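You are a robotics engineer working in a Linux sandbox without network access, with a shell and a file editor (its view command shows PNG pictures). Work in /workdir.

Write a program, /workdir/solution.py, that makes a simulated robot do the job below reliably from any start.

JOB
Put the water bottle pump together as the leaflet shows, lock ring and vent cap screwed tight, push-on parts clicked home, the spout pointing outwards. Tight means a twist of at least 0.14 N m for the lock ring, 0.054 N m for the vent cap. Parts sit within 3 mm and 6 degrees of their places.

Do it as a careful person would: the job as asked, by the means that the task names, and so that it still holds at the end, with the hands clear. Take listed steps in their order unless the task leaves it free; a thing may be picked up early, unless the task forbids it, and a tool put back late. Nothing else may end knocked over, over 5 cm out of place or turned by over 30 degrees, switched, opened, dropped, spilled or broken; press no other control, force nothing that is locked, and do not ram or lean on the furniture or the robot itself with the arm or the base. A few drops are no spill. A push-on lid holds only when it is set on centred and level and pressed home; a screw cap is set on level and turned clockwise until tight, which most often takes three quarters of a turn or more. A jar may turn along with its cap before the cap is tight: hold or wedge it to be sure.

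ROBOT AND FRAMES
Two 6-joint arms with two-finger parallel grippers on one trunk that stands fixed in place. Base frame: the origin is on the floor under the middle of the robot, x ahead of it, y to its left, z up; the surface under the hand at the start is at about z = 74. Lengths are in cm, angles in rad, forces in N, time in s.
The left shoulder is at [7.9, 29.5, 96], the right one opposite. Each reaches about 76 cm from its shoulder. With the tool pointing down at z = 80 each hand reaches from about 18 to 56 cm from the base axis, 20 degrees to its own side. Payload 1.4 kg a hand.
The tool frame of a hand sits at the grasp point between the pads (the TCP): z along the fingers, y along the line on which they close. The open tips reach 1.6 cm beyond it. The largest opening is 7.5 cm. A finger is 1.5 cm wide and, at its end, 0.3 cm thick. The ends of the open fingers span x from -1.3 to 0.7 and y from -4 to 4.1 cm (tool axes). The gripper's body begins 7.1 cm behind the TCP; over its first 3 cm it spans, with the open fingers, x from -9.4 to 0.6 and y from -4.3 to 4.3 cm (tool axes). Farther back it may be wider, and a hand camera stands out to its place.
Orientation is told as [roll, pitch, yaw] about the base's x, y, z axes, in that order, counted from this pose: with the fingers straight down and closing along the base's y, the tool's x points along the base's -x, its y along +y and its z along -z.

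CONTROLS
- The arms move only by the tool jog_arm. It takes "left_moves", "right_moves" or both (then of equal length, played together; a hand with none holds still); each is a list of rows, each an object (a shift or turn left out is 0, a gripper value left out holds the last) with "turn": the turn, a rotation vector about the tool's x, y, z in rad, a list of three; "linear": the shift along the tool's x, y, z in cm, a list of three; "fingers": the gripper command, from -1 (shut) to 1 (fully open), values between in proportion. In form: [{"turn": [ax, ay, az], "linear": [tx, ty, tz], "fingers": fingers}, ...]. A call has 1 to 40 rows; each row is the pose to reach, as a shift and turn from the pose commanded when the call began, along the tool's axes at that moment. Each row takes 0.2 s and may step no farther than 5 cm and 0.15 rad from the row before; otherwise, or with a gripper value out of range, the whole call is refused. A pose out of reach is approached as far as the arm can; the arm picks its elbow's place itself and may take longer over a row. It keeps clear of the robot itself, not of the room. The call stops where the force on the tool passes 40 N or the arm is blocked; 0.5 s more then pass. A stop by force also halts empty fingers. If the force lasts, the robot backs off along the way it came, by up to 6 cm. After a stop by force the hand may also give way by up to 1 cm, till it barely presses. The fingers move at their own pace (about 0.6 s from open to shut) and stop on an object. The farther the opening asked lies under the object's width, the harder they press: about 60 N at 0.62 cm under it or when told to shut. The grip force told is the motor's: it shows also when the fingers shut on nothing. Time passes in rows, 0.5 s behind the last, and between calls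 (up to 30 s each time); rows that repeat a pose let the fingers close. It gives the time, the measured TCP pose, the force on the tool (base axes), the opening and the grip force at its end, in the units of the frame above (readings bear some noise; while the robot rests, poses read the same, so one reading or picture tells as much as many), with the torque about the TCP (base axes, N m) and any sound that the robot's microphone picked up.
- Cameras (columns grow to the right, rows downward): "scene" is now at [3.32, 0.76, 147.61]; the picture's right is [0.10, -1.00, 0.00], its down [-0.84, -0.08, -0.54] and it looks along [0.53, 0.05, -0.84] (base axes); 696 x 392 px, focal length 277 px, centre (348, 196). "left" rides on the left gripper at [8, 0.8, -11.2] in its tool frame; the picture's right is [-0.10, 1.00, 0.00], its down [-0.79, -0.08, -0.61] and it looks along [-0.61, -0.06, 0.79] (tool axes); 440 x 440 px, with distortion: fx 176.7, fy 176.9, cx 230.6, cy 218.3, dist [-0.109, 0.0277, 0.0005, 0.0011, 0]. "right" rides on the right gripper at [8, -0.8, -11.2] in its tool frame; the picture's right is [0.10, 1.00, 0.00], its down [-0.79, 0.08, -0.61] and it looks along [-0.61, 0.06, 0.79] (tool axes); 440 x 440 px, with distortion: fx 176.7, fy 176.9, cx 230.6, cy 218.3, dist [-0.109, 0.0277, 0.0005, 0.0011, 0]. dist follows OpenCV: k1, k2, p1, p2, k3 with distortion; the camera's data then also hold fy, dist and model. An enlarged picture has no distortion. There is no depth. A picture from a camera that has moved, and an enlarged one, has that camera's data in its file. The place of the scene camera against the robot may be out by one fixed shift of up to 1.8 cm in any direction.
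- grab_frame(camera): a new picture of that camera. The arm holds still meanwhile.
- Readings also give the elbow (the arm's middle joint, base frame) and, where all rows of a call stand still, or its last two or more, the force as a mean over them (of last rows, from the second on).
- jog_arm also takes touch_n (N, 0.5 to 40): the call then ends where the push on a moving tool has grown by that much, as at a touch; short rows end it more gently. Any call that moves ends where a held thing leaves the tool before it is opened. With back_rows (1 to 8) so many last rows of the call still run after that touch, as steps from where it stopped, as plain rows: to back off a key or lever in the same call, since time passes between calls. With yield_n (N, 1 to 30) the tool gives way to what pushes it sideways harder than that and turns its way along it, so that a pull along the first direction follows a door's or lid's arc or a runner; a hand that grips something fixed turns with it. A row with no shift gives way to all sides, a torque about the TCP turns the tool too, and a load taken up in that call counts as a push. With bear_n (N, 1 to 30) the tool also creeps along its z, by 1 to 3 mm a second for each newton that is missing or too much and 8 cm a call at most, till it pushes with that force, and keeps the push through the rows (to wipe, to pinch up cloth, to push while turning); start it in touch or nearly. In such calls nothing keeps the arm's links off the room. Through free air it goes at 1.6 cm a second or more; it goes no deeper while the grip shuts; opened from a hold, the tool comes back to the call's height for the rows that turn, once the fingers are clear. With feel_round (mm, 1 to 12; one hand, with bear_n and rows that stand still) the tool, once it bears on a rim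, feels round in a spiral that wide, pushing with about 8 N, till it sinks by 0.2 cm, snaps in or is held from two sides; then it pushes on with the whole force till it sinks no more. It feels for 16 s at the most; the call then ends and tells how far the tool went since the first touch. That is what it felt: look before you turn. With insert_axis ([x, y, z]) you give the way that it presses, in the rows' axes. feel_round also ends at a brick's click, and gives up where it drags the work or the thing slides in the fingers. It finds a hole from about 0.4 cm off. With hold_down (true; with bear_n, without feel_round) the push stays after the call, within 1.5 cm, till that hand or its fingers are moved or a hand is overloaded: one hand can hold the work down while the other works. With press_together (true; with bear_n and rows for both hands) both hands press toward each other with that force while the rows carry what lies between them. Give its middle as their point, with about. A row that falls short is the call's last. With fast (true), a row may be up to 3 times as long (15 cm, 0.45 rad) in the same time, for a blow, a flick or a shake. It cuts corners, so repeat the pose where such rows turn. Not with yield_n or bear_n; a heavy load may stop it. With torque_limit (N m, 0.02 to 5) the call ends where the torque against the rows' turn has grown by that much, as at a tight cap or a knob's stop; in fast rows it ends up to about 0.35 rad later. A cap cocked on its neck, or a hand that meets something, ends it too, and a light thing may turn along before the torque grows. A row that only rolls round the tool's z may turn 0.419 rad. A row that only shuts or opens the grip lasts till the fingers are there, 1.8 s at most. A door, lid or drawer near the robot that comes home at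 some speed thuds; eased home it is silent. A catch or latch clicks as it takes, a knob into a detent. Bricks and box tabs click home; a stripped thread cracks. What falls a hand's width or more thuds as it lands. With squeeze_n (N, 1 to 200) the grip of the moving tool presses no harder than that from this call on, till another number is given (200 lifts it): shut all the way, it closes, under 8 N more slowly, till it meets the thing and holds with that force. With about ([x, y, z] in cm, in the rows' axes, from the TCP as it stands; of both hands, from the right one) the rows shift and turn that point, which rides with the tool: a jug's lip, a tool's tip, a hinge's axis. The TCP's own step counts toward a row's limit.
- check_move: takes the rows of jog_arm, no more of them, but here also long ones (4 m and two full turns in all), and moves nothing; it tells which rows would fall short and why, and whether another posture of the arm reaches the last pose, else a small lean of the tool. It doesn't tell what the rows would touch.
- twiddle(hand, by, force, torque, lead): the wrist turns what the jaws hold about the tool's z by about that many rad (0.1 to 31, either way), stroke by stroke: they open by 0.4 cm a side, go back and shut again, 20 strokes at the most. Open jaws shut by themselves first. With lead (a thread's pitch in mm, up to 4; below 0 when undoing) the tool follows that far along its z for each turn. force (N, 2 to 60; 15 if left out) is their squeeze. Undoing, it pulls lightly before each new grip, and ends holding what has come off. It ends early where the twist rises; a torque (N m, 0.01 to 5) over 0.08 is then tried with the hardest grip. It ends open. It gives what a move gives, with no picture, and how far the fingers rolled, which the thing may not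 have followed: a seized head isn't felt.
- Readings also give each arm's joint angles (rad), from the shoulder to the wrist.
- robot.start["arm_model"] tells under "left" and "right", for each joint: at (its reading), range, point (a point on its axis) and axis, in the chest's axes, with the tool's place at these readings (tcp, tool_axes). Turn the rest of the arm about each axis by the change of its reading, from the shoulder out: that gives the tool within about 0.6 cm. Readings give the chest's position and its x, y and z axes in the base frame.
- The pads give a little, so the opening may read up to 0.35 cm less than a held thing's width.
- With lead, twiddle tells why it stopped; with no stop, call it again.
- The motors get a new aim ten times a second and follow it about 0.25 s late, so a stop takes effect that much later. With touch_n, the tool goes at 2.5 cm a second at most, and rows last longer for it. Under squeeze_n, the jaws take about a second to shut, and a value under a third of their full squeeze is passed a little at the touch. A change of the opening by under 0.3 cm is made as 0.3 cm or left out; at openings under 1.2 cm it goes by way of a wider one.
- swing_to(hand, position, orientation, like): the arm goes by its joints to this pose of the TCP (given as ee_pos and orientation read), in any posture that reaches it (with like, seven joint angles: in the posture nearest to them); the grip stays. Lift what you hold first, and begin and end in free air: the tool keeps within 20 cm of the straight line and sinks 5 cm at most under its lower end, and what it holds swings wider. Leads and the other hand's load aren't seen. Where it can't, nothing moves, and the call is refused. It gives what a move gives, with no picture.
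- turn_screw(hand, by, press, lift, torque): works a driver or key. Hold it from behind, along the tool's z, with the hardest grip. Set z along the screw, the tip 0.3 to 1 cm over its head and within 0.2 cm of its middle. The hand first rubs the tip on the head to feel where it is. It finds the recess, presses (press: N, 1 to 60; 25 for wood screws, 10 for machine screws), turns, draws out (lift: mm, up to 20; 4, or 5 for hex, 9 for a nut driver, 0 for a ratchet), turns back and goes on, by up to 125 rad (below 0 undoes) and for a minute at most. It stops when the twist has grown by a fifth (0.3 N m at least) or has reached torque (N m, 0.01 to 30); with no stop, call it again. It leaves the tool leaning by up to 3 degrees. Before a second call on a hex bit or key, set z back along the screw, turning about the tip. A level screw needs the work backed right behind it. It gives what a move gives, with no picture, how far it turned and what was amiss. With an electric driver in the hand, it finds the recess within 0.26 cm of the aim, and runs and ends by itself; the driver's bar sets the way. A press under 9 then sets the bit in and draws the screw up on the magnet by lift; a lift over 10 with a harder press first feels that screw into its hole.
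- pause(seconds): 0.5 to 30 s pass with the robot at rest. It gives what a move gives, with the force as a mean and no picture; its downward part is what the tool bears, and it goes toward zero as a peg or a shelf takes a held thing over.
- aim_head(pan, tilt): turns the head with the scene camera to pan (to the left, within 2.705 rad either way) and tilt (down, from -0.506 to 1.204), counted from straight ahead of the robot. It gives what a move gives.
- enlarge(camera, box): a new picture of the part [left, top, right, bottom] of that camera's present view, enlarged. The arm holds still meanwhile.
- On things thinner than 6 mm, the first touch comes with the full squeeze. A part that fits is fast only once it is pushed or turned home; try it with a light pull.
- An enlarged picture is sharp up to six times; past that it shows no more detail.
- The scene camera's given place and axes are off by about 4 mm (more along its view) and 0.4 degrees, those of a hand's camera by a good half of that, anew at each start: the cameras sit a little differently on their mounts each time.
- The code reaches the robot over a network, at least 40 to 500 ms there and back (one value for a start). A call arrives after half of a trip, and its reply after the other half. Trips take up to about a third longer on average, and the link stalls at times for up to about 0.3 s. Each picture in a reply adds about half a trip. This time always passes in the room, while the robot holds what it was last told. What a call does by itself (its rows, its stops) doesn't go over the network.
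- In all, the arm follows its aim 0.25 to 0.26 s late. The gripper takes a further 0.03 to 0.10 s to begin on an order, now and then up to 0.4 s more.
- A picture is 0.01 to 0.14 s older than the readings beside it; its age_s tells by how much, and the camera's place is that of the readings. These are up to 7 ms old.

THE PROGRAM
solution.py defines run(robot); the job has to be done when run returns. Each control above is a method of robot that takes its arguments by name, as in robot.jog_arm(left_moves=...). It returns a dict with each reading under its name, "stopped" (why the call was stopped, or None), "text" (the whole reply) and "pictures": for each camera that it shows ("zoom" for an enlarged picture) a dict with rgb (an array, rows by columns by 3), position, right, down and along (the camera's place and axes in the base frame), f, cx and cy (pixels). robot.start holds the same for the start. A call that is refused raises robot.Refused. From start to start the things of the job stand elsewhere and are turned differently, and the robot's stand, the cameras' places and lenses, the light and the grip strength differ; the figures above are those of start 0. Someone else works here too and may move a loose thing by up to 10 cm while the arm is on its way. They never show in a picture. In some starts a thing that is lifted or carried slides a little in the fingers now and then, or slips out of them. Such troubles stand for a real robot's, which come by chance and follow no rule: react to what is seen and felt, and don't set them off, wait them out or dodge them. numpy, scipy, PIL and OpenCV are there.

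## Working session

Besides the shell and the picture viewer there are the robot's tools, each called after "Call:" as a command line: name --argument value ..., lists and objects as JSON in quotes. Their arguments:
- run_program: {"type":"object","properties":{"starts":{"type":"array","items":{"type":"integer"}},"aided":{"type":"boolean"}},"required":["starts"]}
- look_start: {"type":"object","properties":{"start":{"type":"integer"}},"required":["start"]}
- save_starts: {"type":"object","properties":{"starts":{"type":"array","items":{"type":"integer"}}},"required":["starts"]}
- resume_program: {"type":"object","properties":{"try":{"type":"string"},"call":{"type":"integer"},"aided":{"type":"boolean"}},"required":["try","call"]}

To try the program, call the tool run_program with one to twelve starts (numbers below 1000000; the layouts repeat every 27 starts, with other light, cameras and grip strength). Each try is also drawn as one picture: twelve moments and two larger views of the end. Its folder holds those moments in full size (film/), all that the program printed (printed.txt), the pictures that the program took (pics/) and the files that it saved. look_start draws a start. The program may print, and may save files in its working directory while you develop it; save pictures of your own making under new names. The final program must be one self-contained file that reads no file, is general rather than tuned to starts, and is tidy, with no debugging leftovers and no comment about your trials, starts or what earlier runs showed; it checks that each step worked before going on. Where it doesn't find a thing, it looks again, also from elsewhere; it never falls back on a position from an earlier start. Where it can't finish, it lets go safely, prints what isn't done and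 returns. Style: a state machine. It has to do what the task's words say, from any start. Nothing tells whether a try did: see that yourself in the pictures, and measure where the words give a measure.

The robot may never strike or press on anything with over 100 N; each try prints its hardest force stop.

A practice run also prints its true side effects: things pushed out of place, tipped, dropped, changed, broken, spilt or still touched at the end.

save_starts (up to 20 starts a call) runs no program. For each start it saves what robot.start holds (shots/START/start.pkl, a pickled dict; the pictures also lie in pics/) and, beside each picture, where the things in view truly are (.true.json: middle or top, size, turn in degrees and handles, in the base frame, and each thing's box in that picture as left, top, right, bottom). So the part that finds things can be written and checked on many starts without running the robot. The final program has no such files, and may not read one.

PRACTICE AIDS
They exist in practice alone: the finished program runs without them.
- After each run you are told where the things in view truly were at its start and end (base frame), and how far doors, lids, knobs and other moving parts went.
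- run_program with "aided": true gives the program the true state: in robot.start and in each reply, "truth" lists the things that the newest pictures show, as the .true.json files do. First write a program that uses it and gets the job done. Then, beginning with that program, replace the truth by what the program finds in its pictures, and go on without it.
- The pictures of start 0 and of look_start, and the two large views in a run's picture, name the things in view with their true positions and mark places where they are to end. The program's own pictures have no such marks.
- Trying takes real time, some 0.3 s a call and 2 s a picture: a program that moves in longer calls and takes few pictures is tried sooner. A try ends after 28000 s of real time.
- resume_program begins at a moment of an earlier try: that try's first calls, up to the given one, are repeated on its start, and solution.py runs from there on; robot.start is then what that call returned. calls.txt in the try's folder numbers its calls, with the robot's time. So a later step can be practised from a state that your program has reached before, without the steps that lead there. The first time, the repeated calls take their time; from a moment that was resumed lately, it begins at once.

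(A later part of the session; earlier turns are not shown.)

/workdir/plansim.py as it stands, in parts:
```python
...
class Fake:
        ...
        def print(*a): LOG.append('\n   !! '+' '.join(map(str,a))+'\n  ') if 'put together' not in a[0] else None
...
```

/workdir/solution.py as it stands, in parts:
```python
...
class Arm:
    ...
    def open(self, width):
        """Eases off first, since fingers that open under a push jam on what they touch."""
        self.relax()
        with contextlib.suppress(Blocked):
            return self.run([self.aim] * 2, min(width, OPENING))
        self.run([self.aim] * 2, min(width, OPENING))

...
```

Call:
run_program --starts '[110,111,112,113,114,115,116,117,118,119,120,121]'

```text
start 110: the program ran to its end; ended at 1886 s after 1097 calls; force stops 0; side effects: none; picture: runs/059_start110/film.png
truly, at the start (base frame, cm): pump body middle [59.3, -0.4, 76.9], turned 102.0 degrees; seal ring middle [55.3, 11.7, 74.4], turned -98.0 degrees; valve ball middle [54.3, 23.1, 75.2], turned -122.0 degrees; bellows middle [46.8, 14.8, 77.6], turned 107.0 degrees; valve cage middle [51.2, 32.0, 75.3], turned -119.0 degrees; lock ring middle [63.9, 14.5, 74.9], turned 25.0 degrees; vent cap middle [49.9, -2.5, 74.8], turned -100.0 degrees; riser pipe middle [58.4, -20.0, 74.8], turned -77.0 degrees; spout middle [36.7, 16.2, 74.8], turned -124.0 degrees; press top middle [40.3, -17.3, 75.0], turned 116.0 degrees; new lamp disc middle [42.0, -45.0, 74.9], turned -90.0 degrees; small dish middle [54.3, 23.1, 74.5], turned -122.0 degrees; frosted lens middle [52.0, -42.0, 74.8], turned -90.0 degrees; spot lamp base middle [49.0, -60.0, 76.9], turned -90.0 degrees; burnt lamp disc middle [38.0, -70.0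, 74.9], turned -90.0 degrees; reflector middle [60.0, -48.0, 75.2], turned -90.0 degrees
truly, at the end (base frame, cm): pump body middle [39.7, -6.1, 76.9], turned -43.0 degrees; seal ring middle [39.7, -6.0, 78.4], turned 21.0 degrees; valve ball middle [39.6, -6.0, 79.8], turned 77.0 degrees; bellows middle [39.7, -6.0, 82.4], turned -96.0 degrees; lock ring middle [39.6, -6.0, 79.3], turned -148.0 degrees; vent cap middle [36.1, -2.7, 78.0], turned -79.0 degrees; riser pipe middle [43.3, -9.4, 80.4], turned -178.0 degrees; spout middle [45.4, -11.3, 83.6], turned -44.0 degrees; press top middle [39.7, -6.0, 86.0], turned 170.0 degrees; new lamp disc middle [42.0, -45.0, 74.9], turned -90.0 degrees; frosted lens middle [52.0, -42.0, 74.8], turned -90.0 degrees; spot lamp base middle [49.0, -60.0, 76.9], turned -90.0 degrees; small dish middle [54.3, 23.1, 74.5], turned -122.0 degrees; reflector middle [60.0, -48.0, 75.2], turned -90.0 degrees; burnt lamp disc middle [38.0, -70.0, 74.9], turned -90.0 degrees
fetch: the valve cage is not where it was
The pump is put together.

start 111: the program ran to its end; ended at 2033 s after 1147 calls; force stops 0; side effects: none; picture: runs/059_start111/film.png
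truly, at the start (base frame, cm): pump body middle [57.2, -11.5, 76.9], turned -100.0 degrees; seal ring middle [57.4, 22.6, 74.4], turned -174.0 degrees; valve ball middle [52.2, 9.3, 75.2], turned -110.0 degrees; bellows middle [47.0, -2.7, 77.6], turned -46.0 degrees; valve cage middle [41.3, 25.8, 75.3], turned -157.0 degrees; lock ring middle [39.9, 15.4, 74.9], turned 31.0 degrees; vent cap middle [50.7, -22.8, 74.8], turned 163.0 degrees; riser pipe middle [60.3, -22.4, 74.8], turned -171.0 degrees; spout middle [37.9, -19.3, 74.8], turned 53.0 degrees; press top middle [65.5, 7.8, 75.0], turned 9.0 degrees; small dish middle [52.2, 9.3, 74.5], turned -110.0 degrees; new lamp disc middle [42.0, -55.0, 74.9], turned -90.0 degrees; frosted lens middle [52.0, -52.0, 74.8], turned -90.0 degrees
truly, at the end (base frame, cm): pump body middle [40.0, -6.0, 76.9], turned -47.0 degrees; seal ring middle [40.0, -5.8, 78.4], turned -130.0 degrees; valve ball middle [39.9, -5.9, 79.8], turned -54.0 degrees; bellows middle [40.0, -5.8, 82.4], turned -77.0 degrees; valve cage middle [39.9, -5.9, 80.1], turned -174.0 degrees; lock ring middle [39.9, -5.9, 79.3], turned 170.0 degrees; vent cap middle [36.7, -2.3, 78.0], turned -154.0 degrees; riser pipe middle [43.3, -9.6, 80.4], turned -178.0 degrees; spout middle [45.3, -11.6, 83.6], turned -47.0 degrees; press top middle [40.0, -5.8, 86.0], turned -23.0 degrees; new lamp disc middle [42.0, -55.0, 74.9], turned -90.0 degrees; frosted lens middle [52.0, -52.0, 74.8], turned -90.0 degrees; reflector middle [60.0, -58.0, 75.2], turned -90.0 degrees
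fetch: the lock ring is not where it was
fetch: the right arm can't be set there
The pump is put together.

start 112: the program ran to its end; ended at 2040 s after 1040 calls; force stops 0; side effects: none; picture: runs/059_start112/film.png
truly, at the start (base frame, cm): pump body middle [49.0, 1.0, 76.9], turned -107.0 degrees; seal ring middle [38.4, 16.1, 74.4], turned 26.0 degrees; valve ball middle [48.7, 23.0, 75.2], turned -87.0 degrees; bellows middle [46.3, 34.7, 77.6], turned 109.0 degrees; valve cage middle [56.4, 14.1, 75.3], turned 126.0 degrees; lock ring middle [60.9, 23.2, 74.9], turned -9.0 degrees; vent cap middle [50.7, -24.2, 74.8], turned 116.0 degrees; riser pipe middle [37.4, 4.4, 74.8], turned -163.0 degrees; spout middle [42.4, -14.5, 74.8], turned 122.0 degrees; press top middle [45.8, 14.3, 75.0], turned -167.0 degrees; new lamp disc middle [42.0, -45.0, 74.9], turned -90.0 degrees; small dish middle [48.7, 23.0, 74.5], turned -87.0 degrees; frosted lens middle [52.0, -42.0, 74.8], turned -90.0 degrees
truly, at the end (base frame, cm): pump body middle [38.4, -4.4, 76.9], turned -44.0 degrees; seal ring middle [38.3, -4.2, 78.4], turned -30.0 degrees; valve ball middle [38.3, -4.3, 79.8], turned -34.0 degrees; bellows middle [38.3, -4.3, 82.4], turned 139.0 degrees; valve cage middle [38.3, -4.3, 80.1], turned -81.0 degrees; lock ring middle [38.3, -4.3, 79.3], turned 32.0 degrees; vent cap middle [34.8, -1.0, 78.0], turned 152.0 degrees; riser pipe middle [41.9, -7.8, 80.4], turned -178.0 degrees; spout middle [43.9, -9.8, 83.6], turned -45.0 degrees; press top middle [38.3, -4.3, 86.0], turned 105.0 degrees; new lamp disc middle [42.0, -45.0, 74.9], turned -90.0 degrees; frosted lens middle [52.0, -42.0, 74.8], turned -90.0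 degrees; small dish middle [48.6, 23.0, 74.5], turned -87.0 degrees; spot lamp base middle [49.0, -60.0, 76.9], turned -90.0 degrees; reflector middle [60.0, -48.0, 75.2], turned -90.0 degrees; burnt lamp disc middle [38.0, -70.0, 74.9], turned -90.0 degrees
The pump is put together.

start 113: the program ran to its end; ended at 3273 s after 1565 calls; force stops 2, the hardest at 40 N; side effects: none; picture: runs/059_start113/film.png
truly, at the start (base frame, cm): pump body middle [42.0, -12.4, 76.9], turned 174.0 degrees; seal ring middle [52.2, 26.1, 74.4], turned -65.0 degrees; valve ball middle [57.1, 7.7, 75.2], turned -114.0 degrees; bellows middle [48.0, 18.1, 77.6], turned 103.0 degrees; valve cage middle [33.7, 12.6, 75.3], turned 100.0 degrees; lock ring middle [68.5, 31.0, 74.9], turned -38.0 degrees; vent cap middle [55.8, 16.8, 74.8], turned 77.0 degrees; riser pipe middle [46.7, 0.1, 74.8], turned -112.0 degrees; spout middle [39.6, 5.5, 74.8], turned 74.0 degrees; press top middle [53.4, -11.1, 75.0], turned -1.0 degrees; small dish middle [57.1, 7.7, 74.5], turned -114.0 degrees; new lamp disc middle [42.0, -45.0, 74.9], turned -90.0 degrees
truly, at the end (base frame, cm): pump body middle [41.4, -4.4, 76.9], turned -70.0 degrees; seal ring middle [41.3, -4.3, 78.4], turned 45.0 degrees; valve ball middle [41.3, -4.3, 79.8], turned 11.0 degrees; bellows middle [41.3, -4.2, 82.4], turned -3.0 degrees; valve cage middle [41.3, -4.3, 80.1], turned 137.0 degrees; lock ring middle [41.3, -4.3, 79.3], turned 61.0 degrees; vent cap middle [39.7, 0.2, 78.0], turned 144.0 degrees; riser pipe middle [43.0, -9.0, 80.4], turned 156.0 degrees; spout middle [44.5, -29.7, 75.3], turned 167.0 degrees; press top middle [53.4, -11.1, 75.0], turned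 -1.0 degrees; new lamp disc middle [42.0, -45.0, 74.9], turned -90.0 degrees; frosted lens middle [52.0, -42.0, 74.8], turned -90.0 degrees; spot lamp base middle [49.0, -60.0, 76.9], turned -90.0 degrees; reflector middle [60.0, -48.0, 75.2], turned -90.0 degrees; burnt lamp disc middle [38.0, -70.0, 74.9], turned -90.0 degrees
fetch: the fingers would reach into the pump's neck
fetch: the fingers would reach into the pump's neck
fetch: the fingers would reach into the pump's neck
fetch: the left arm can't go straight there
fetch: the right arm stopped in row 8 (right hand): the held thing left the tool; the commanded pose is now the measured one
fit: the right arm fell short by 1.9 cm and 0.052 rad
check: the spout is not where it was
fetch: the right arm stopped in row 6 (right hand): the force on the tool passed its limit at 40 N (the readings are from after the stop); the commanded pose is now the measured one
survey: the spout is nowhere to be seen
fit: the right arm fell short by 0.5 cm and 0.07 rad
survey: the spout is nowhere to be seen
fit: the spout can't be seen in the hand
fetch: the spout is not where it was
fit: the right arm fell short by 0.4 cm and 0.07 rad
fetch: the spout is not where it was
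fetch: the spout is not where it was
fetch: the spout is not where it was
fit: the spout can't be fitted as it is held
Not done: spout, press top

start 114: the program ran to its end; ended at 2163 s after 1154 calls; force stops 0; side effects: none; picture: runs/059_start114/film.png
truly, at the start (base frame, cm): pump body middle [52.9, -11.8, 76.9], turned -3.0 degrees; seal ring middle [65.4, 22.5, 74.4], turned -108.0 degrees; valve ball middle [54.1, 13.1, 75.2], turned -92.0 degrees; bellows middle [62.6, -7.6, 77.6], turned 6.0 degrees; valve cage middle [53.4, 36.3, 75.3], turned 79.0 degrees; lock ring middle [61.7, -0.4, 74.9], turned -101.0 degrees; vent cap middle [36.6, 15.1, 74.8], turned 117.0 degrees; riser pipe middle [64.8, 12.6, 74.8], turned -88.0 degrees; spout middle [39.8, -22.7, 74.8], turned -146.0 degrees; press top middle [39.8, -0.5, 75.0], turned 161.0 degrees; small dish middle [54.1, 13.1, 74.5], turned -92.0 degrees
truly, at the end (base frame, cm): pump body middle [40.1, 11.6, 76.9], turned 53.0 degrees; seal ring middle [40.0, 11.5, 78.4], turned -22.0 degrees; valve ball middle [40.0, 11.4, 79.8], turned -59.0 degrees; bellows middle [40.0, 11.5, 82.4], turned -178.0 degrees; lock ring middle [40.0, 11.4, 79.3], turned 50.0 degrees; vent cap middle [37.2, 7.6, 78.0], turned 82.0 degrees; riser pipe middle [43.0, 15.5, 80.4], turned -143.0 degrees; spout middle [44.7, 17.8, 83.6], turned 54.0 degrees; press top middle [40.0, 11.5, 86.0], turned -146.0 degrees; new lamp disc middle [42.0, -50.0, 74.9], turned -90.0 degrees; frosted lens middle [52.0, -47.0, 74.8], turned -90.0 degrees; spot lamp base middle [49.0, -65.0, 76.9], turned -90.0 degrees; reflector middle [60.0, -53.0, 75.2], turned -90.0 degrees
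fit: the right arm stopped in row 8 (right hand): the arm was blocked; the commanded pose is now the measured one
The pump is put together.

start 115: the program ran to its end; ended at 1678 s after 956 calls; force stops 0; side effects: none; picture: runs/059_start115/film.png
truly, at the start (base frame, cm): pump body middle [39.2, 2.4, 76.9], turned -96.0 degrees; seal ring middle [57.7, 17.1, 74.4], turned 57.0 degrees; valve ball middle [53.7, 9.0, 75.2], turned -117.0 degrees; bellows middle [48.4, -12.7, 77.6], turned 12.0 degrees; valve cage middle [65.1, 4.8, 75.3], turned 35.0 degrees; lock ring middle [59.7, -0.4, 74.9], turned -48.0 degrees; vent cap middle [52.8, -22.3, 74.8], turned -82.0 degrees; riser pipe middle [35.4, -29.3, 74.8], turned -114.0 degrees; spout middle [25.4, -12.3, 74.8], turned -43.0 degrees; press top middle [36.0, -11.4, 75.0], turned 50.0 degrees; leaflet middle [68.7, -25.6, 87.3], turned -135.0 degrees; back door middle [32.9, 85.4, 101.9], turned to 91.0 degrees (shut 0.0, open 92.0); small dish middle [53.7, 9.0, 74.5], turned -117.0 degrees
truly, at the end (base frame, cm): pump body middle [38.1, 1.8, 76.9], turned 45.0 degrees; valve ball middle [38.0, 1.7, 79.8], turned 119.0 degrees; bellows middle [38.0, 1.6, 82.4], turned 132.0 degrees; lock ring middle [38.0, 1.7, 79.3], turned 36.0 degrees; vent cap middle [34.6, -1.7, 78.0], turned -140.0 degrees; riser pipe middle [41.5, 5.2, 80.4], turned -150.0 degrees; spout middle [43.5, 7.2, 83.6], turned 45.0 degrees; press top middle [38.0, 1.6, 86.0], turned 37.0 degrees; leaflet middle [21.8, -71.3, 87.3], turned -135.0 degrees; spot lamp base middle [-0.7, -48.8, 76.9], turned -135.0 degrees
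truly, parts that move: back door turns from 0 (shut) to 92 (open) degrees: 91 at the start, 91 to 91 on the way, 91 at the end
The pump is put together.

start 116: the program ran to its end; ended at 1854 s after 1044 calls; force stops 0; side effects: none; picture: runs/059_start116/film.png
truly, at the start (base frame, cm): pump body middle [39.8, 26.7, 76.9], turned -71.0 degrees; seal ring middle [21.6, 4.2, 74.4], turned 143.0 degrees; valve ball middle [32.0, 12.8, 75.2], turned -128.0 degrees; bellows middle [49.6, 3.3, 77.6], turned 66.0 degrees; valve cage middle [24.4, 19.5, 75.3], turned -167.0 degrees; lock ring middle [50.4, -7.4, 74.9], turned -119.0 degrees; vent cap middle [30.7, 3.5, 74.8], turned 175.0 degrees; riser pipe middle [20.3, 11.7, 74.8], turned -170.0 degrees; spout middle [38.9, -5.3, 74.8], turned 108.0 degrees; press top middle [26.4, -7.4, 75.0], turned 171.0 degrees; frosted lens middle [37.0, -42.0, 74.8], turned -90.0 degrees; new lamp disc middle [27.0, -45.0, 74.9], turned -90.0 degrees; reflector middle [45.0, -48.0, 75.2], turned -90.0 degrees; spot lamp base middle [34.0, -60.0, 76.9], turned -90.0 degrees; small dish middle [32.0, 12.8, 74.5], turned -128.0 degrees; burnt lamp disc middle [23.0, -70.0, 74.9], turned -90.0 degrees
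truly, at the end (base frame, cm): pump body middle [38.8, 6.3, 76.9], turned 48.0 degrees; seal ring middle [38.7, 6.1, 78.4], turned -94.0 degrees; valve ball middle [38.7, 6.2, 79.8], turned 14.0 degrees; bellows middle [38.6, 6.1, 82.4], turned -136.0 degrees; valve cage middle [38.7, 6.2, 80.1], turned 16.0 degrees; lock ring middle [38.7, 6.2, 79.3], turned -36.0 degrees; vent cap middle [35.4, 2.6, 78.0], turned 76.0 degrees; riser pipe middle [42.0, 9.9, 80.4], turned -170.0 degrees; spout middle [44.0, 11.9, 83.6], turned 47.0 degrees; press top middle [38.6, 6.1, 86.0], turned -172.0 degrees; new lamp disc middle [27.0, -45.0, 74.9], turned -90.0 degrees; frosted lens middle [37.0, -42.0, 74.8], turned -90.0 degrees; reflector middle [45.0, -48.0, 75.2], turned -90.0 degrees; spot lamp base middle [34.0, -60.0, 76.9], turned -90.0 degrees; small dish middle [32.0, 12.8, 74.5], turned -128.0 degrees; burnt lamp disc middle [23.0, -70.0, 74.9], turned -90.0 degrees
fetch: the lock ring is not where it was
The pump is put together.

start 117: the program ran to its end; ended at 2070 s after 1080 calls; force stops 0; side effects: none; picture: runs/059_start117/film.png
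truly, at the start (base frame, cm): pump body middle [51.0, -16.8, 76.9], turned 178.0 degrees; seal ring middle [36.5, -7.1, 74.4], turned -153.0 degrees; valve ball middle [30.7, 1.5, 75.2], turned -74.0 degrees; bellows middle [48.6, -2.8, 77.6], turned -86.0 degrees; valve cage middle [60.0, 13.2, 75.3], turned 158.0 degrees; lock ring middle [46.9, 18.5, 74.9], turned -165.0 degrees; vent cap middle [38.3, 10.1, 74.8], turned 50.0 degrees; riser pipe middle [52.0, 4.1, 74.8], turned -98.0 degrees; spout middle [48.1, -27.0, 74.8], turned 73.0 degrees; press top middle [34.0, -21.5, 75.0], turned 21.0 degrees; small dish middle [30.7, 1.5, 74.5], turned -74.0 degrees; new lamp disc middle [37.0, -50.0, 74.9], turned -90.0 degrees
truly, at the end (base frame, cm): pump body middle [38.6, 14.3, 76.9], turned 69.0 degrees; seal ring middle [38.6, 14.1, 78.4], turned 130.0 degrees; valve ball middle [38.6, 14.2, 79.8], turned 89.0 degrees; bellows middle [38.5, 14.2, 82.4], turned -157.0 degrees; valve cage middle [38.6, 14.2, 80.1], turned -58.0 degrees; lock ring middle [38.6, 14.2, 79.3], turned -38.0 degrees; vent cap middle [36.9, 9.7, 78.0], turned -76.0 degrees; riser pipe middle [40.4, 18.8, 80.4], turned -158.0 degrees; spout middle [41.4, 21.5, 83.6], turned 69.0 degrees; press top middle [38.5, 14.2, 86.0], turned -31.0 degrees; new lamp disc middle [37.0, -50.0, 74.9], turned -90.0 degrees; frosted lens middle [47.0, -47.0, 74.8], turned -90.0 degrees; spot lamp base middle [44.0, -65.0, 76.9], turned -90.0 degrees; reflector middle [55.0, -53.0, 75.2], turned -90.0 degrees
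fetch: the seal ring is not where it was
The pump is put together.

start 118: the program ran to its end; ended at 2095 s after 977 calls; force stops 0; side effects: none; picture: runs/059_start118/film.png
truly, at the start (base frame, cm): pump body middle [34.4, -12.7, 76.9], turned -22.0 degrees; seal ring middle [45.8, 27.4, 74.4], turned -65.0 degrees; valve ball middle [47.0, 14.4, 75.2], turned -57.0 degrees; bellows middle [35.8, 28.9, 77.6], turned -20.0 degrees; valve cage middle [60.9, 5.8, 75.3], turned -142.0 degrees; lock ring middle [44.3, -1.2, 74.9], turned -113.0 degrees; vent cap middle [28.2, 1.6, 74.8], turned 110.0 degrees; riser pipe middle [55.2, -0.9, 74.8], turned 23.0 degrees; spout middle [32.7, -3.4, 74.8], turned 1.0 degrees; press top middle [53.6, -17.5, 75.0], turned 115.0 degrees; small dish middle [47.0, 14.4, 74.5], turned -57.0 degrees
truly, at the end (base frame, cm): pump body middle [38.5, -16.5, 76.9], turned -71.0 degrees; seal ring middle [38.5, -16.4, 78.4], turned -116.0 degrees; valve ball middle [38.5, -16.4, 79.8], turned -146.0 degrees; bellows middle [38.5, -16.4, 82.4], turned -162.0 degrees; valve cage middle [38.5, -16.4, 80.1], turned -167.0 degrees; lock ring middle [38.5, -16.4, 79.3], turned 140.0 degrees; vent cap middle [36.9, -11.9, 78.0], turned -125.0 degrees; riser pipe middle [40.2, -21.1, 80.4], turned 154.0 degrees; spout middle [41.1, -23.8, 83.6], turned -71.0 degrees; press top middle [38.5, -16.4, 86.0], turned -100.0 degrees; new lamp disc middle [37.0, -50.0, 74.9], turned -90.0 degrees; frosted lens middle [47.0, -47.0, 74.8], turned -90.0 degrees; reflector middle [55.0, -53.0, 75.2], turned -90.0 degrees; spot lamp base middle [44.0, -65.0, 76.9], turned -90.0 degrees; small dish middle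 [47.0, 14.4, 74.5], turned -57.0 degrees
The pump is put together.

start 119: the program ran to its end; ended at 1659 s after 918 calls; force stops 0; side effects: none; picture: runs/059_start119/film.png
truly, at the start (base frame, cm): pump body middle [35.1, -19.1, 76.9], turned -2.0 degrees; seal ring middle [33.9, -1.0, 74.4], turned -80.0 degrees; valve ball middle [43.4, 17.7, 75.2], turned -104.0 degrees; bellows middle [26.9, 23.3, 77.6], turned -164.0 degrees; valve cage middle [45.8, 32.9, 75.3], turned -126.0 degrees; lock ring middle [47.4, -1.5, 74.9], turned -177.0 degrees; vent cap middle [34.7, 11.7, 74.8], turned -118.0 degrees; riser pipe middle [26.8, 2.3, 74.8], turned 31.0 degrees; spout middle [25.3, 13.5, 74.8], turned 76.0 degrees; press top middle [42.9, 7.3, 75.0], turned 42.0 degrees; small dish middle [43.4, 17.7, 74.5], turned -104.0 degrees; leaflet middle [65.3, -3.1, 87.3], turned -99.0 degrees
truly, at the end (base frame, cm): pump body middle [38.0, -10.4, 76.9], turned -55.0 degrees; seal ring middle [38.0, -10.2, 78.4], turned -55.0 degrees; valve ball middle [37.9, -10.3, 79.8], turned 150.0 degrees; bellows middle [37.9, -10.3, 82.4], turned 128.0 degrees; valve cage middle [37.9, -10.3, 80.1], turned 178.0 degrees; lock ring middle [37.9, -10.3, 79.3], turned -15.0 degrees; vent cap middle [35.1, -6.4, 78.0], turned 82.0 degrees; riser pipe middle [40.7, -14.4, 80.4], turned 81.0 degrees; spout middle [42.3, -16.7, 83.6], turned -56.0 degrees; press top middle [37.9, -10.3, 86.0], turned 78.0 degrees; new lamp disc middle [32.0, -50.0, 74.9], turned -90.0 degrees; frosted lens middle [42.0, -47.0, 74.8], turned -90.0 degrees; reflector middle [50.0, -53.0, 75.2], turned -90.0 degrees; spot lamp base middle [39.0, -65.0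, 76.9], turned -90.0 degrees; small dish middle [43.3, 17.7, 74.5], turned -104.0 degrees
fetch: the seal ring is not where it was
The pump is put together.

start 120: the program ran to its end; ended at 2093 s after 1163 calls; force stops 0; side effects: none; picture: runs/059_start120/film.png
truly, at the start (base frame, cm): pump body middle [37.3, -14.7, 76.9], turned -75.0 degrees; seal ring middle [57.2, 0.2, 74.4], turned -11.0 degrees; valve ball middle [50.7, 13.4, 75.2], turned -86.0 degrees; bellows middle [49.7, -10.5, 77.6], turned -171.0 degrees; valve cage middle [58.7, 12.8, 75.3], turned 100.0 degrees; lock ring middle [46.2, 24.3, 74.9], turned -33.0 degrees; vent cap middle [50.1, 2.5, 74.8], turned -27.0 degrees; riser pipe middle [54.0, -31.9, 74.8], turned -108.0 degrees; spout middle [64.9, -7.4, 74.8], turned -121.0 degrees; press top middle [58.6, -17.0, 75.0], turned 104.0 degrees; small dish middle [50.7, 13.4, 74.5], turned -86.0 degrees
truly, at the end (base frame, cm): pump body middle [42.5, -7.8, 76.9], turned -42.0 degrees; seal ring middle [42.4, -7.6, 78.4], turned 33.0 degrees; valve ball middle [42.4, -7.7, 79.8], turned -74.0 degrees; bellows middle [42.4, -7.7, 82.4], turned 18.0 degrees; valve cage middle [42.4, -7.7, 80.1], turned 148.0 degrees; lock ring middle [42.4, -7.7, 79.3], turned 170.0 degrees; vent cap middle [38.8, -4.5, 78.0], turned -60.0 degrees; riser pipe middle [46.1, -11.0, 80.4], turned 136.0 degrees; spout middle [48.2, -12.9, 83.6], turned -42.0 degrees; press top middle [42.4, -7.7, 86.0], turned 89.0 degrees; new lamp disc middle [42.0, -55.0, 74.9], turned -90.0 degrees; frosted lens middle [52.0, -52.0, 74.8], turned -90.0 degrees; small dish middle [50.4, 13.0, 74.5], turned -80.0 degrees
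fit: the right arm can't be set there
The pump is put together.

start 121: the program ran to its end; ended at 2343 s after 1119 calls; force stops 0; side effects: none; picture: runs/059_start121/film.png
truly, at the start (base frame, cm): pump body middle [35.9, 4.8, 76.9], turned 26.0 degrees; valve ball middle [50.7, 3.5, 75.2], turned -138.0 degrees; bellows middle [65.0, -2.8, 77.6], turned -64.0 degrees; valve cage middle [58.4, -13.0, 75.3], turned -39.0 degrees; lock ring middle [41.7, -10.2, 74.9], turned -63.0 degrees; vent cap middle [52.4, -3.8, 74.8], turned 30.0 degrees; riser pipe middle [26.0, -19.5, 74.8], turned -127.0 degrees; spout middle [43.6, -26.3, 74.8], turned -43.0 degrees; press top middle [51.5, -19.2, 75.0], turned -6.0 degrees; small dish middle [50.7, 3.5, 74.5], turned -138.0 degrees; leaflet middle [64.7, -31.0, 87.3], turned -135.0 degrees
truly, at the end (base frame, cm): pump body middle [35.6, -4.0, 76.9], turned -53.0 degrees; valve ball middle [35.5, -3.9, 79.8], turned -81.0 degrees; bellows middle [35.5, -3.8, 82.4], turned -26.0 degrees; lock ring middle [35.5, -3.9, 79.3], turned -92.0 degrees; vent cap middle [32.6, 0.0, 78.0], turned 143.0 degrees; riser pipe middle [38.4, -7.9, 80.4], turned 142.0 degrees; spout middle [40.2, -10.1, 83.6], turned -52.0 degrees; press top middle [35.5, -3.8, 86.0], turned -90.0 degrees; leaflet middle [21.8, -71.3, 87.3], turned -135.0 degrees; leaflet middle [64.7, -31.0, 87.3], turned -135.0 degrees; spot lamp base middle [-0.7, -48.8, 76.9], turned -135.0 degrees
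fetch: the right arm stopped in row 6 (right hand): the held thing left the tool; the commanded pose is now the measured one
The pump is put together.
```

View /workdir/runs/059_start113/film.png

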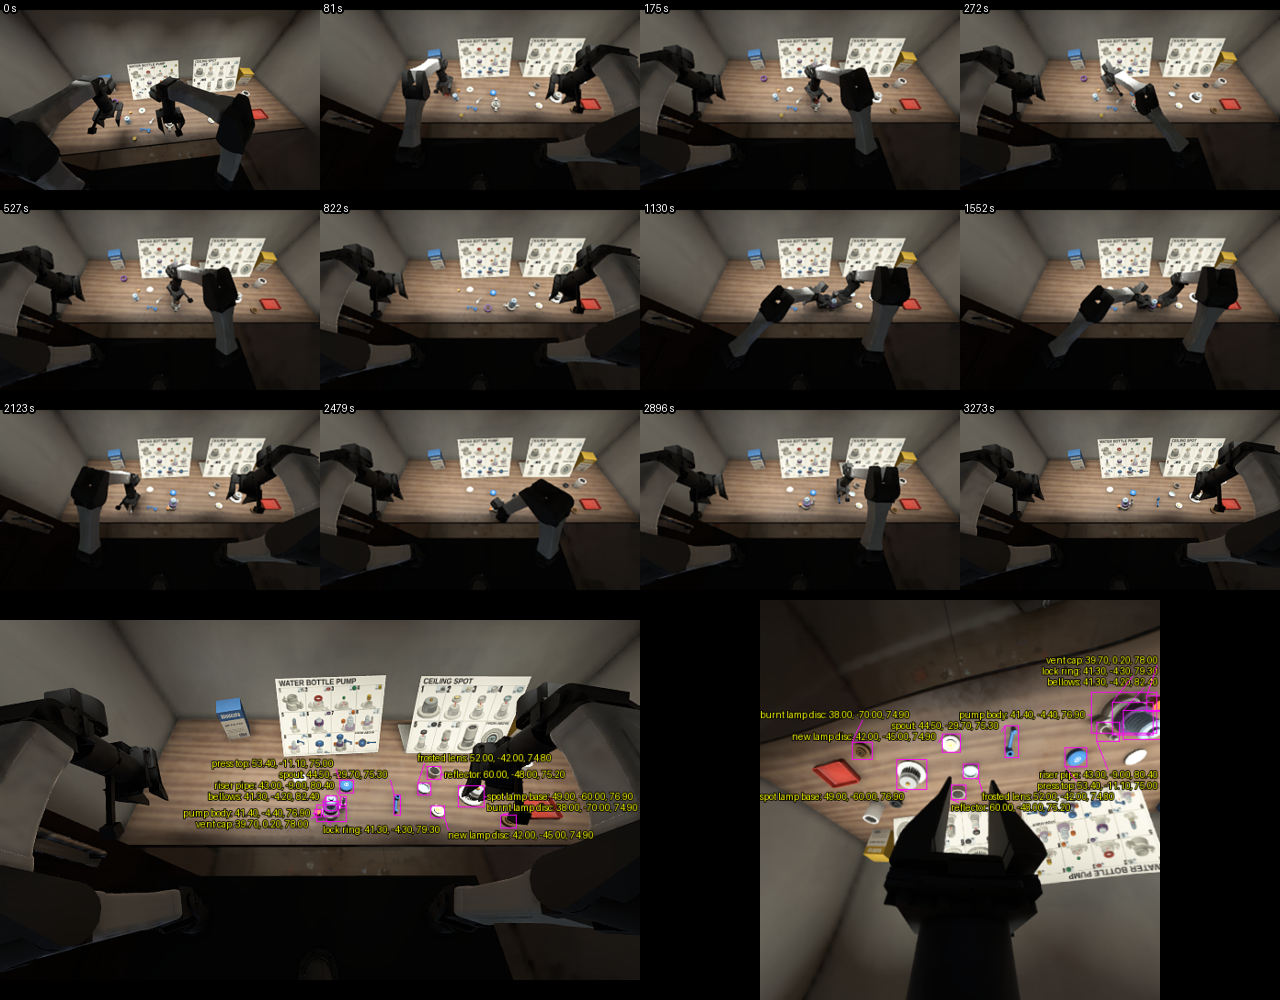

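```bash
cd /workdir && ls runs/059_start113 && head -5 runs/059_start113/calls.txt | cut -c1-300; for s in 110 111 112 113 114 115 116 117 118 119 120 121; do echo "== $s"; grep -n -i -E "click|snap|pop|thud|crack|left the tool|limit at" runs/059_start$s/calls.txt | cut -c1-160 | head -20; done
```

```text
calls.txt
film
film.png
pics
printed.txt
solution.py
1 1.3 s aim_head
2 1.7 s grab_frame
3 4.3 s jog_arm
4 7.6 s jog_arm
5 8.0 s enlarge
== 110
== 111
== 112
== 113
== 114
== 115
== 116
== 117
== 118
== 119
== 120
== 121
```

```bash
cd /workdir && ls runs/059_start113/film; ls runs/059_start113/pics | tail -30 | tr '\n' ' '; python3 - <<'E'
from PIL import Image, ImageDraw
ss=[112,114,115,116,117,118,119,120,121]
W=Image.new('RGB',(1600,1500))
for i,s in enumerate(ss):
    im=Image.open(f'runs/059_start{s}/film.png').convert('RGB')
    import glob
    f=sorted(glob.glob(f'runs/059_start{s}/pics/*zoom*.png'))[-1]
    z=Image.open(f).convert('RGB'); z.thumbnail((530,495))
    ImageDraw.Draw(z).text((5,5),f'{s} {f.split("/")[-1]}',fill=(255,255,0))
    W.paste(z,((i%3)*533,(i//3)*500))
W.save('tmp/ends_059.png')
E
cmp solution.py runs/059_start121/solution.py && echo same
```

```text
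00_0s.png
01_81s.png
02_175s.png
03_272s.png
04_527s.png
05_822s.png
06_1130s.png
07_1552s.png
08_2123s.png
09_2479s.png
10_2896s.png
11_3273s.png
829_zoom.json 829_zoom.png 833_zoom.json 833_zoom.png 963_zoom.json 963_zoom.png 964_zoom.json 964_zoom.png 970_zoom.json 970_zoom.png 971_zoom.json 971_zoom.png 972_zoom.json 972_zoom.png 973_zoom.json 973_zoom.png 974_zoom.json 974_zoom.png 976_zoom.json 976_zoom.png 980_zoom.json 980_zoom.png 996_zoom.json 996_zoom.png 997_zoom.json 997_zoom.png 998_zoom.json 998_zoom.png 999_zoom.json 999_zoom.png same
```

View /workdir/tmp/ends_059.png

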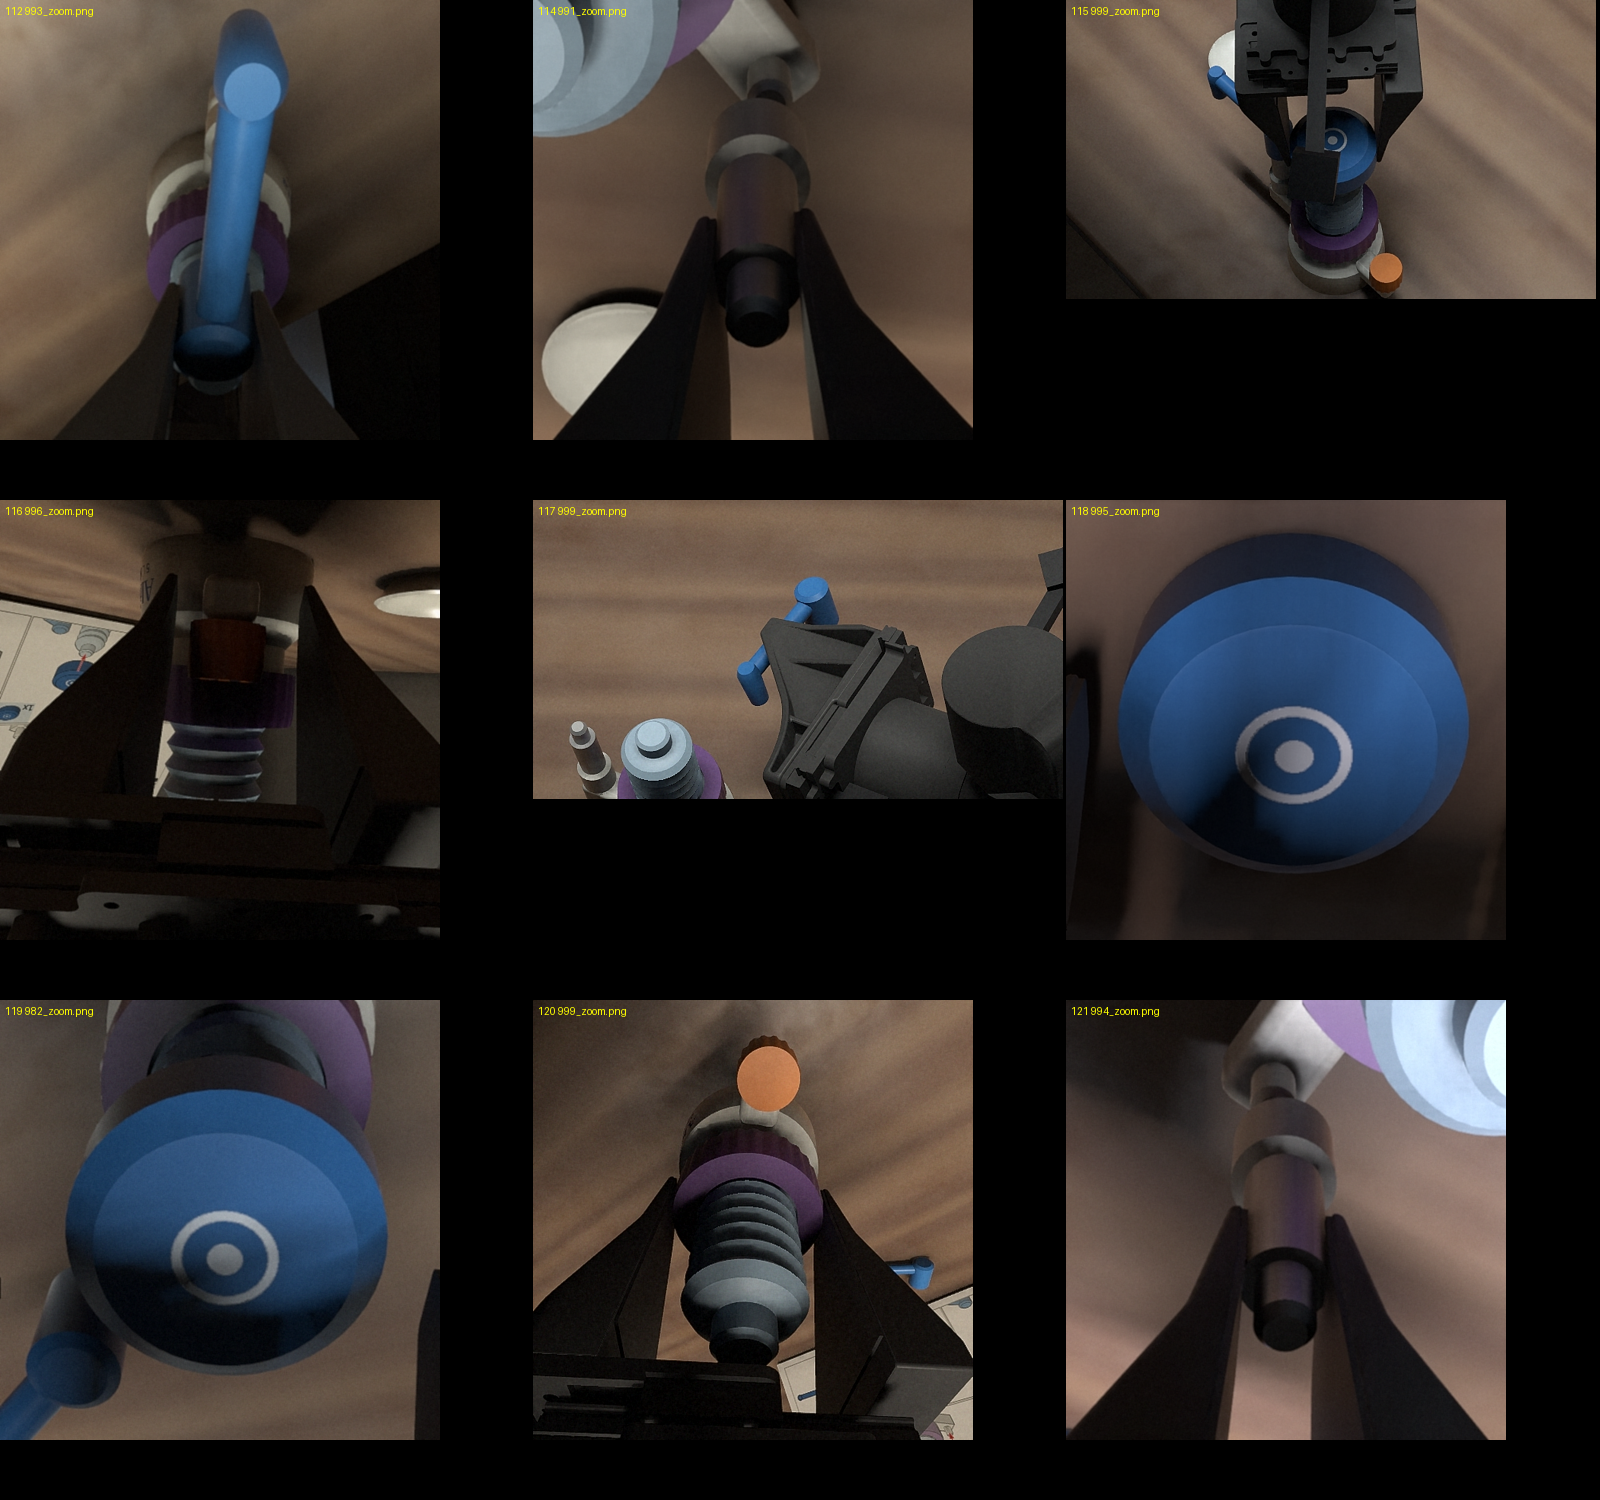

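```bash
cd /workdir && grep -n "def screw" -A62 solution.py; grep -n "TIGHT\|twist" solution.py | head -30
```

```text
2538:    def screw(self, arm, part):
2539-        """Turns the ring or cap down its thread. Tells if the twist showed, stroke after stroke, that it is tight."""
2540-        kind = part.kind
2541-        self.hold(self.partner(arm), kind)
2542-        grasp, lean, yaws = self.turning(arm, kind, self.body.pose)
2543-        if len(yaws) < 4:
2544-            raise Setback(f"no room to turn the {kind.name}")
2545-        self.reach(self.body, grasp)
2546-        twists = [self.stroke(arm, part, lean, yaws[0], yaws[-1], grip=0) for _ in range(2)]
2547-        plenty, running = max(self.turned + 6, 1.7 * THREAD_TURN), 2 if kind is RING else 3
2548-        while self.turned < plenty:
2549-            firmer = float(np.interp(self.turned - THREAD_TURN, (4, 8), (1, 1.35)))     # if the pads slip too soon
2550-            twists.append(self.stroke(arm, part, lean, yaws[0], yaws[-1], firmer * SLIPPING_GRIP))
2551-            part.local[2, 3] = kind.seat[2, 3] + kind.thread * max(1 - self.turned / THREAD_TURN, 0)
2552-            if len(twists) > 4 and self.turned > THREAD_TURN:
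2553-                if min(twists[-running:]) > np.median(twists[:-running]) + 1.5 * TIGHT[kind]:
2554-                    return True
2555-        return False
2556-
2557-
2558-# ---------------------------------------------------------------- the job
2559-
2560-PATIENCE = 45       # states gone through for one part before giving up
2561-
2562-
2563-class Job(Fitter):
2564-    """The state machine: each state does one thing and returns the next state.
2565-
2566-    wake -> survey -> fetch -> fit -> check [-> tighten] -> advance -> survey ... -> finish
2567-    A check that fails leads to mend, a part that pops off to go_back, a setback anywhere to recover,
2568-    and too many of them to give_up."""
2569-
2570-    def __init__(self, robot):
2571-        super().__init__(robot)
2572-        self.todo, self.uncalibrated = list(STEPS), list(self.arms)
2573-        self.worker, self.visits = None, 0
2574-
2575-    @property
2576-    def part(self):
2577-        return self.parts[self.todo[0]]
2578-
2579-    def work(self, state):
2580-        while state is not None:
2581-            self.visits += 1
2582-            try:
2583-                state = state() if self.visits <= PATIENCE else self.give_up()
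2584-            except Exception as trouble:        # whatever it is, the hands have to be got clear
2585-                print(f"{state.__name__}: {trouble}")
2586-                self.whim = min(self.whim + 0.7, 3.0)
2587-                state = self.recover
2588-
2589-    def wake(self):
2590-        """Clears the view, finds the parts and learns the arms' errors."""
2591-        for arm in self.arms:
2592-            arm.follow([arm.home], OPENING)
2593-        self.sight.find()
2594-        self.uncalibrated = [arm for arm in self.uncalibrated if not self.calibrate(arm)]
2595-        return self.survey
2596-
2597-    def survey(self):
2598-        """Checks where things are, and searches for the pump and the next part if they have gone."""
2599-        for arm in self.arms:
2600-            self.park(arm)
2280:TIGHT = {RING: 0.14, CAP: 0.054}        # N m
2518:        """Turns to the first yaw, grips the part with that force, turns to the last and opens. Returns the twist."""
2527:        twist = abs(arm.q - arm.aim)[5] * STIFFNESS[5] / 100
2530:        return twist
2539:        """Turns the ring or cap down its thread. Tells if the twist showed, stroke after stroke, that it is tight."""
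2546:        twists = [self.stroke(arm, part, lean, yaws[0], yaws[-1], grip=0) for _ in range(2)]
2550:            twists.append(self.stroke(arm, part, lean, yaws[0], yaws[-1], firmer * SLIPPING_GRIP))
2552:            if len(twists) > 4 and self.turned > THREAD_TURN:
2553:                if min(twists[-running:]) > np.median(twists[:-running]) + 1.5 * TIGHT[kind]:
```

```bash
cd /workdir && python3 - <<'E'
from PIL import Image, ImageDraw
import glob, os
num=lambda f:int(os.path.basename(f).split('_')[0])
ss=[110,111,112,114,115,116,117,118,119,120,121]
W=Image.new('RGB',(1600,1140))
for i,s in enumerate(ss):
    im=Image.open(f'runs/059_start{s}/film.png').convert('RGB').crop((200,660,520,900)).resize((400,300))
    f=sorted(glob.glob(f'runs/059_start{s}/pics/*zoom*.png'),key=num)[-1]
    z=Image.open(f).convert('RGB'); z.thumbnail((396,376))
    ImageDraw.Draw(z).text((5,5),f'{s} {f.split("/")[-1]}',fill=(255,255,0))
    W.paste(z,((i%4)*400,(i//4)*380))
W.save('tmp/ends_059.png')
fs=sorted(glob.glob('runs/059_start113/pics/*zoom*.png'),key=num)
print(len(fs), [num(f) for f in fs[-5:]])
pick=fs[-330::11][:30]
W=Image.new('RGB',(1560,1300))
for i,f in enumerate(pick):
    z=Image.open(f).convert('RGB'); z.thumbnail((258,258))
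    ImageDraw.Draw(z).text((5,5),str(num(f)),fill=(255,255,0))
    W.paste(z,((i%6)*260,(i//6)*260))
W.save('tmp/spout_113.png')
E
```

```text
498 [1622, 1631, 1632, 1633, 1635]
```

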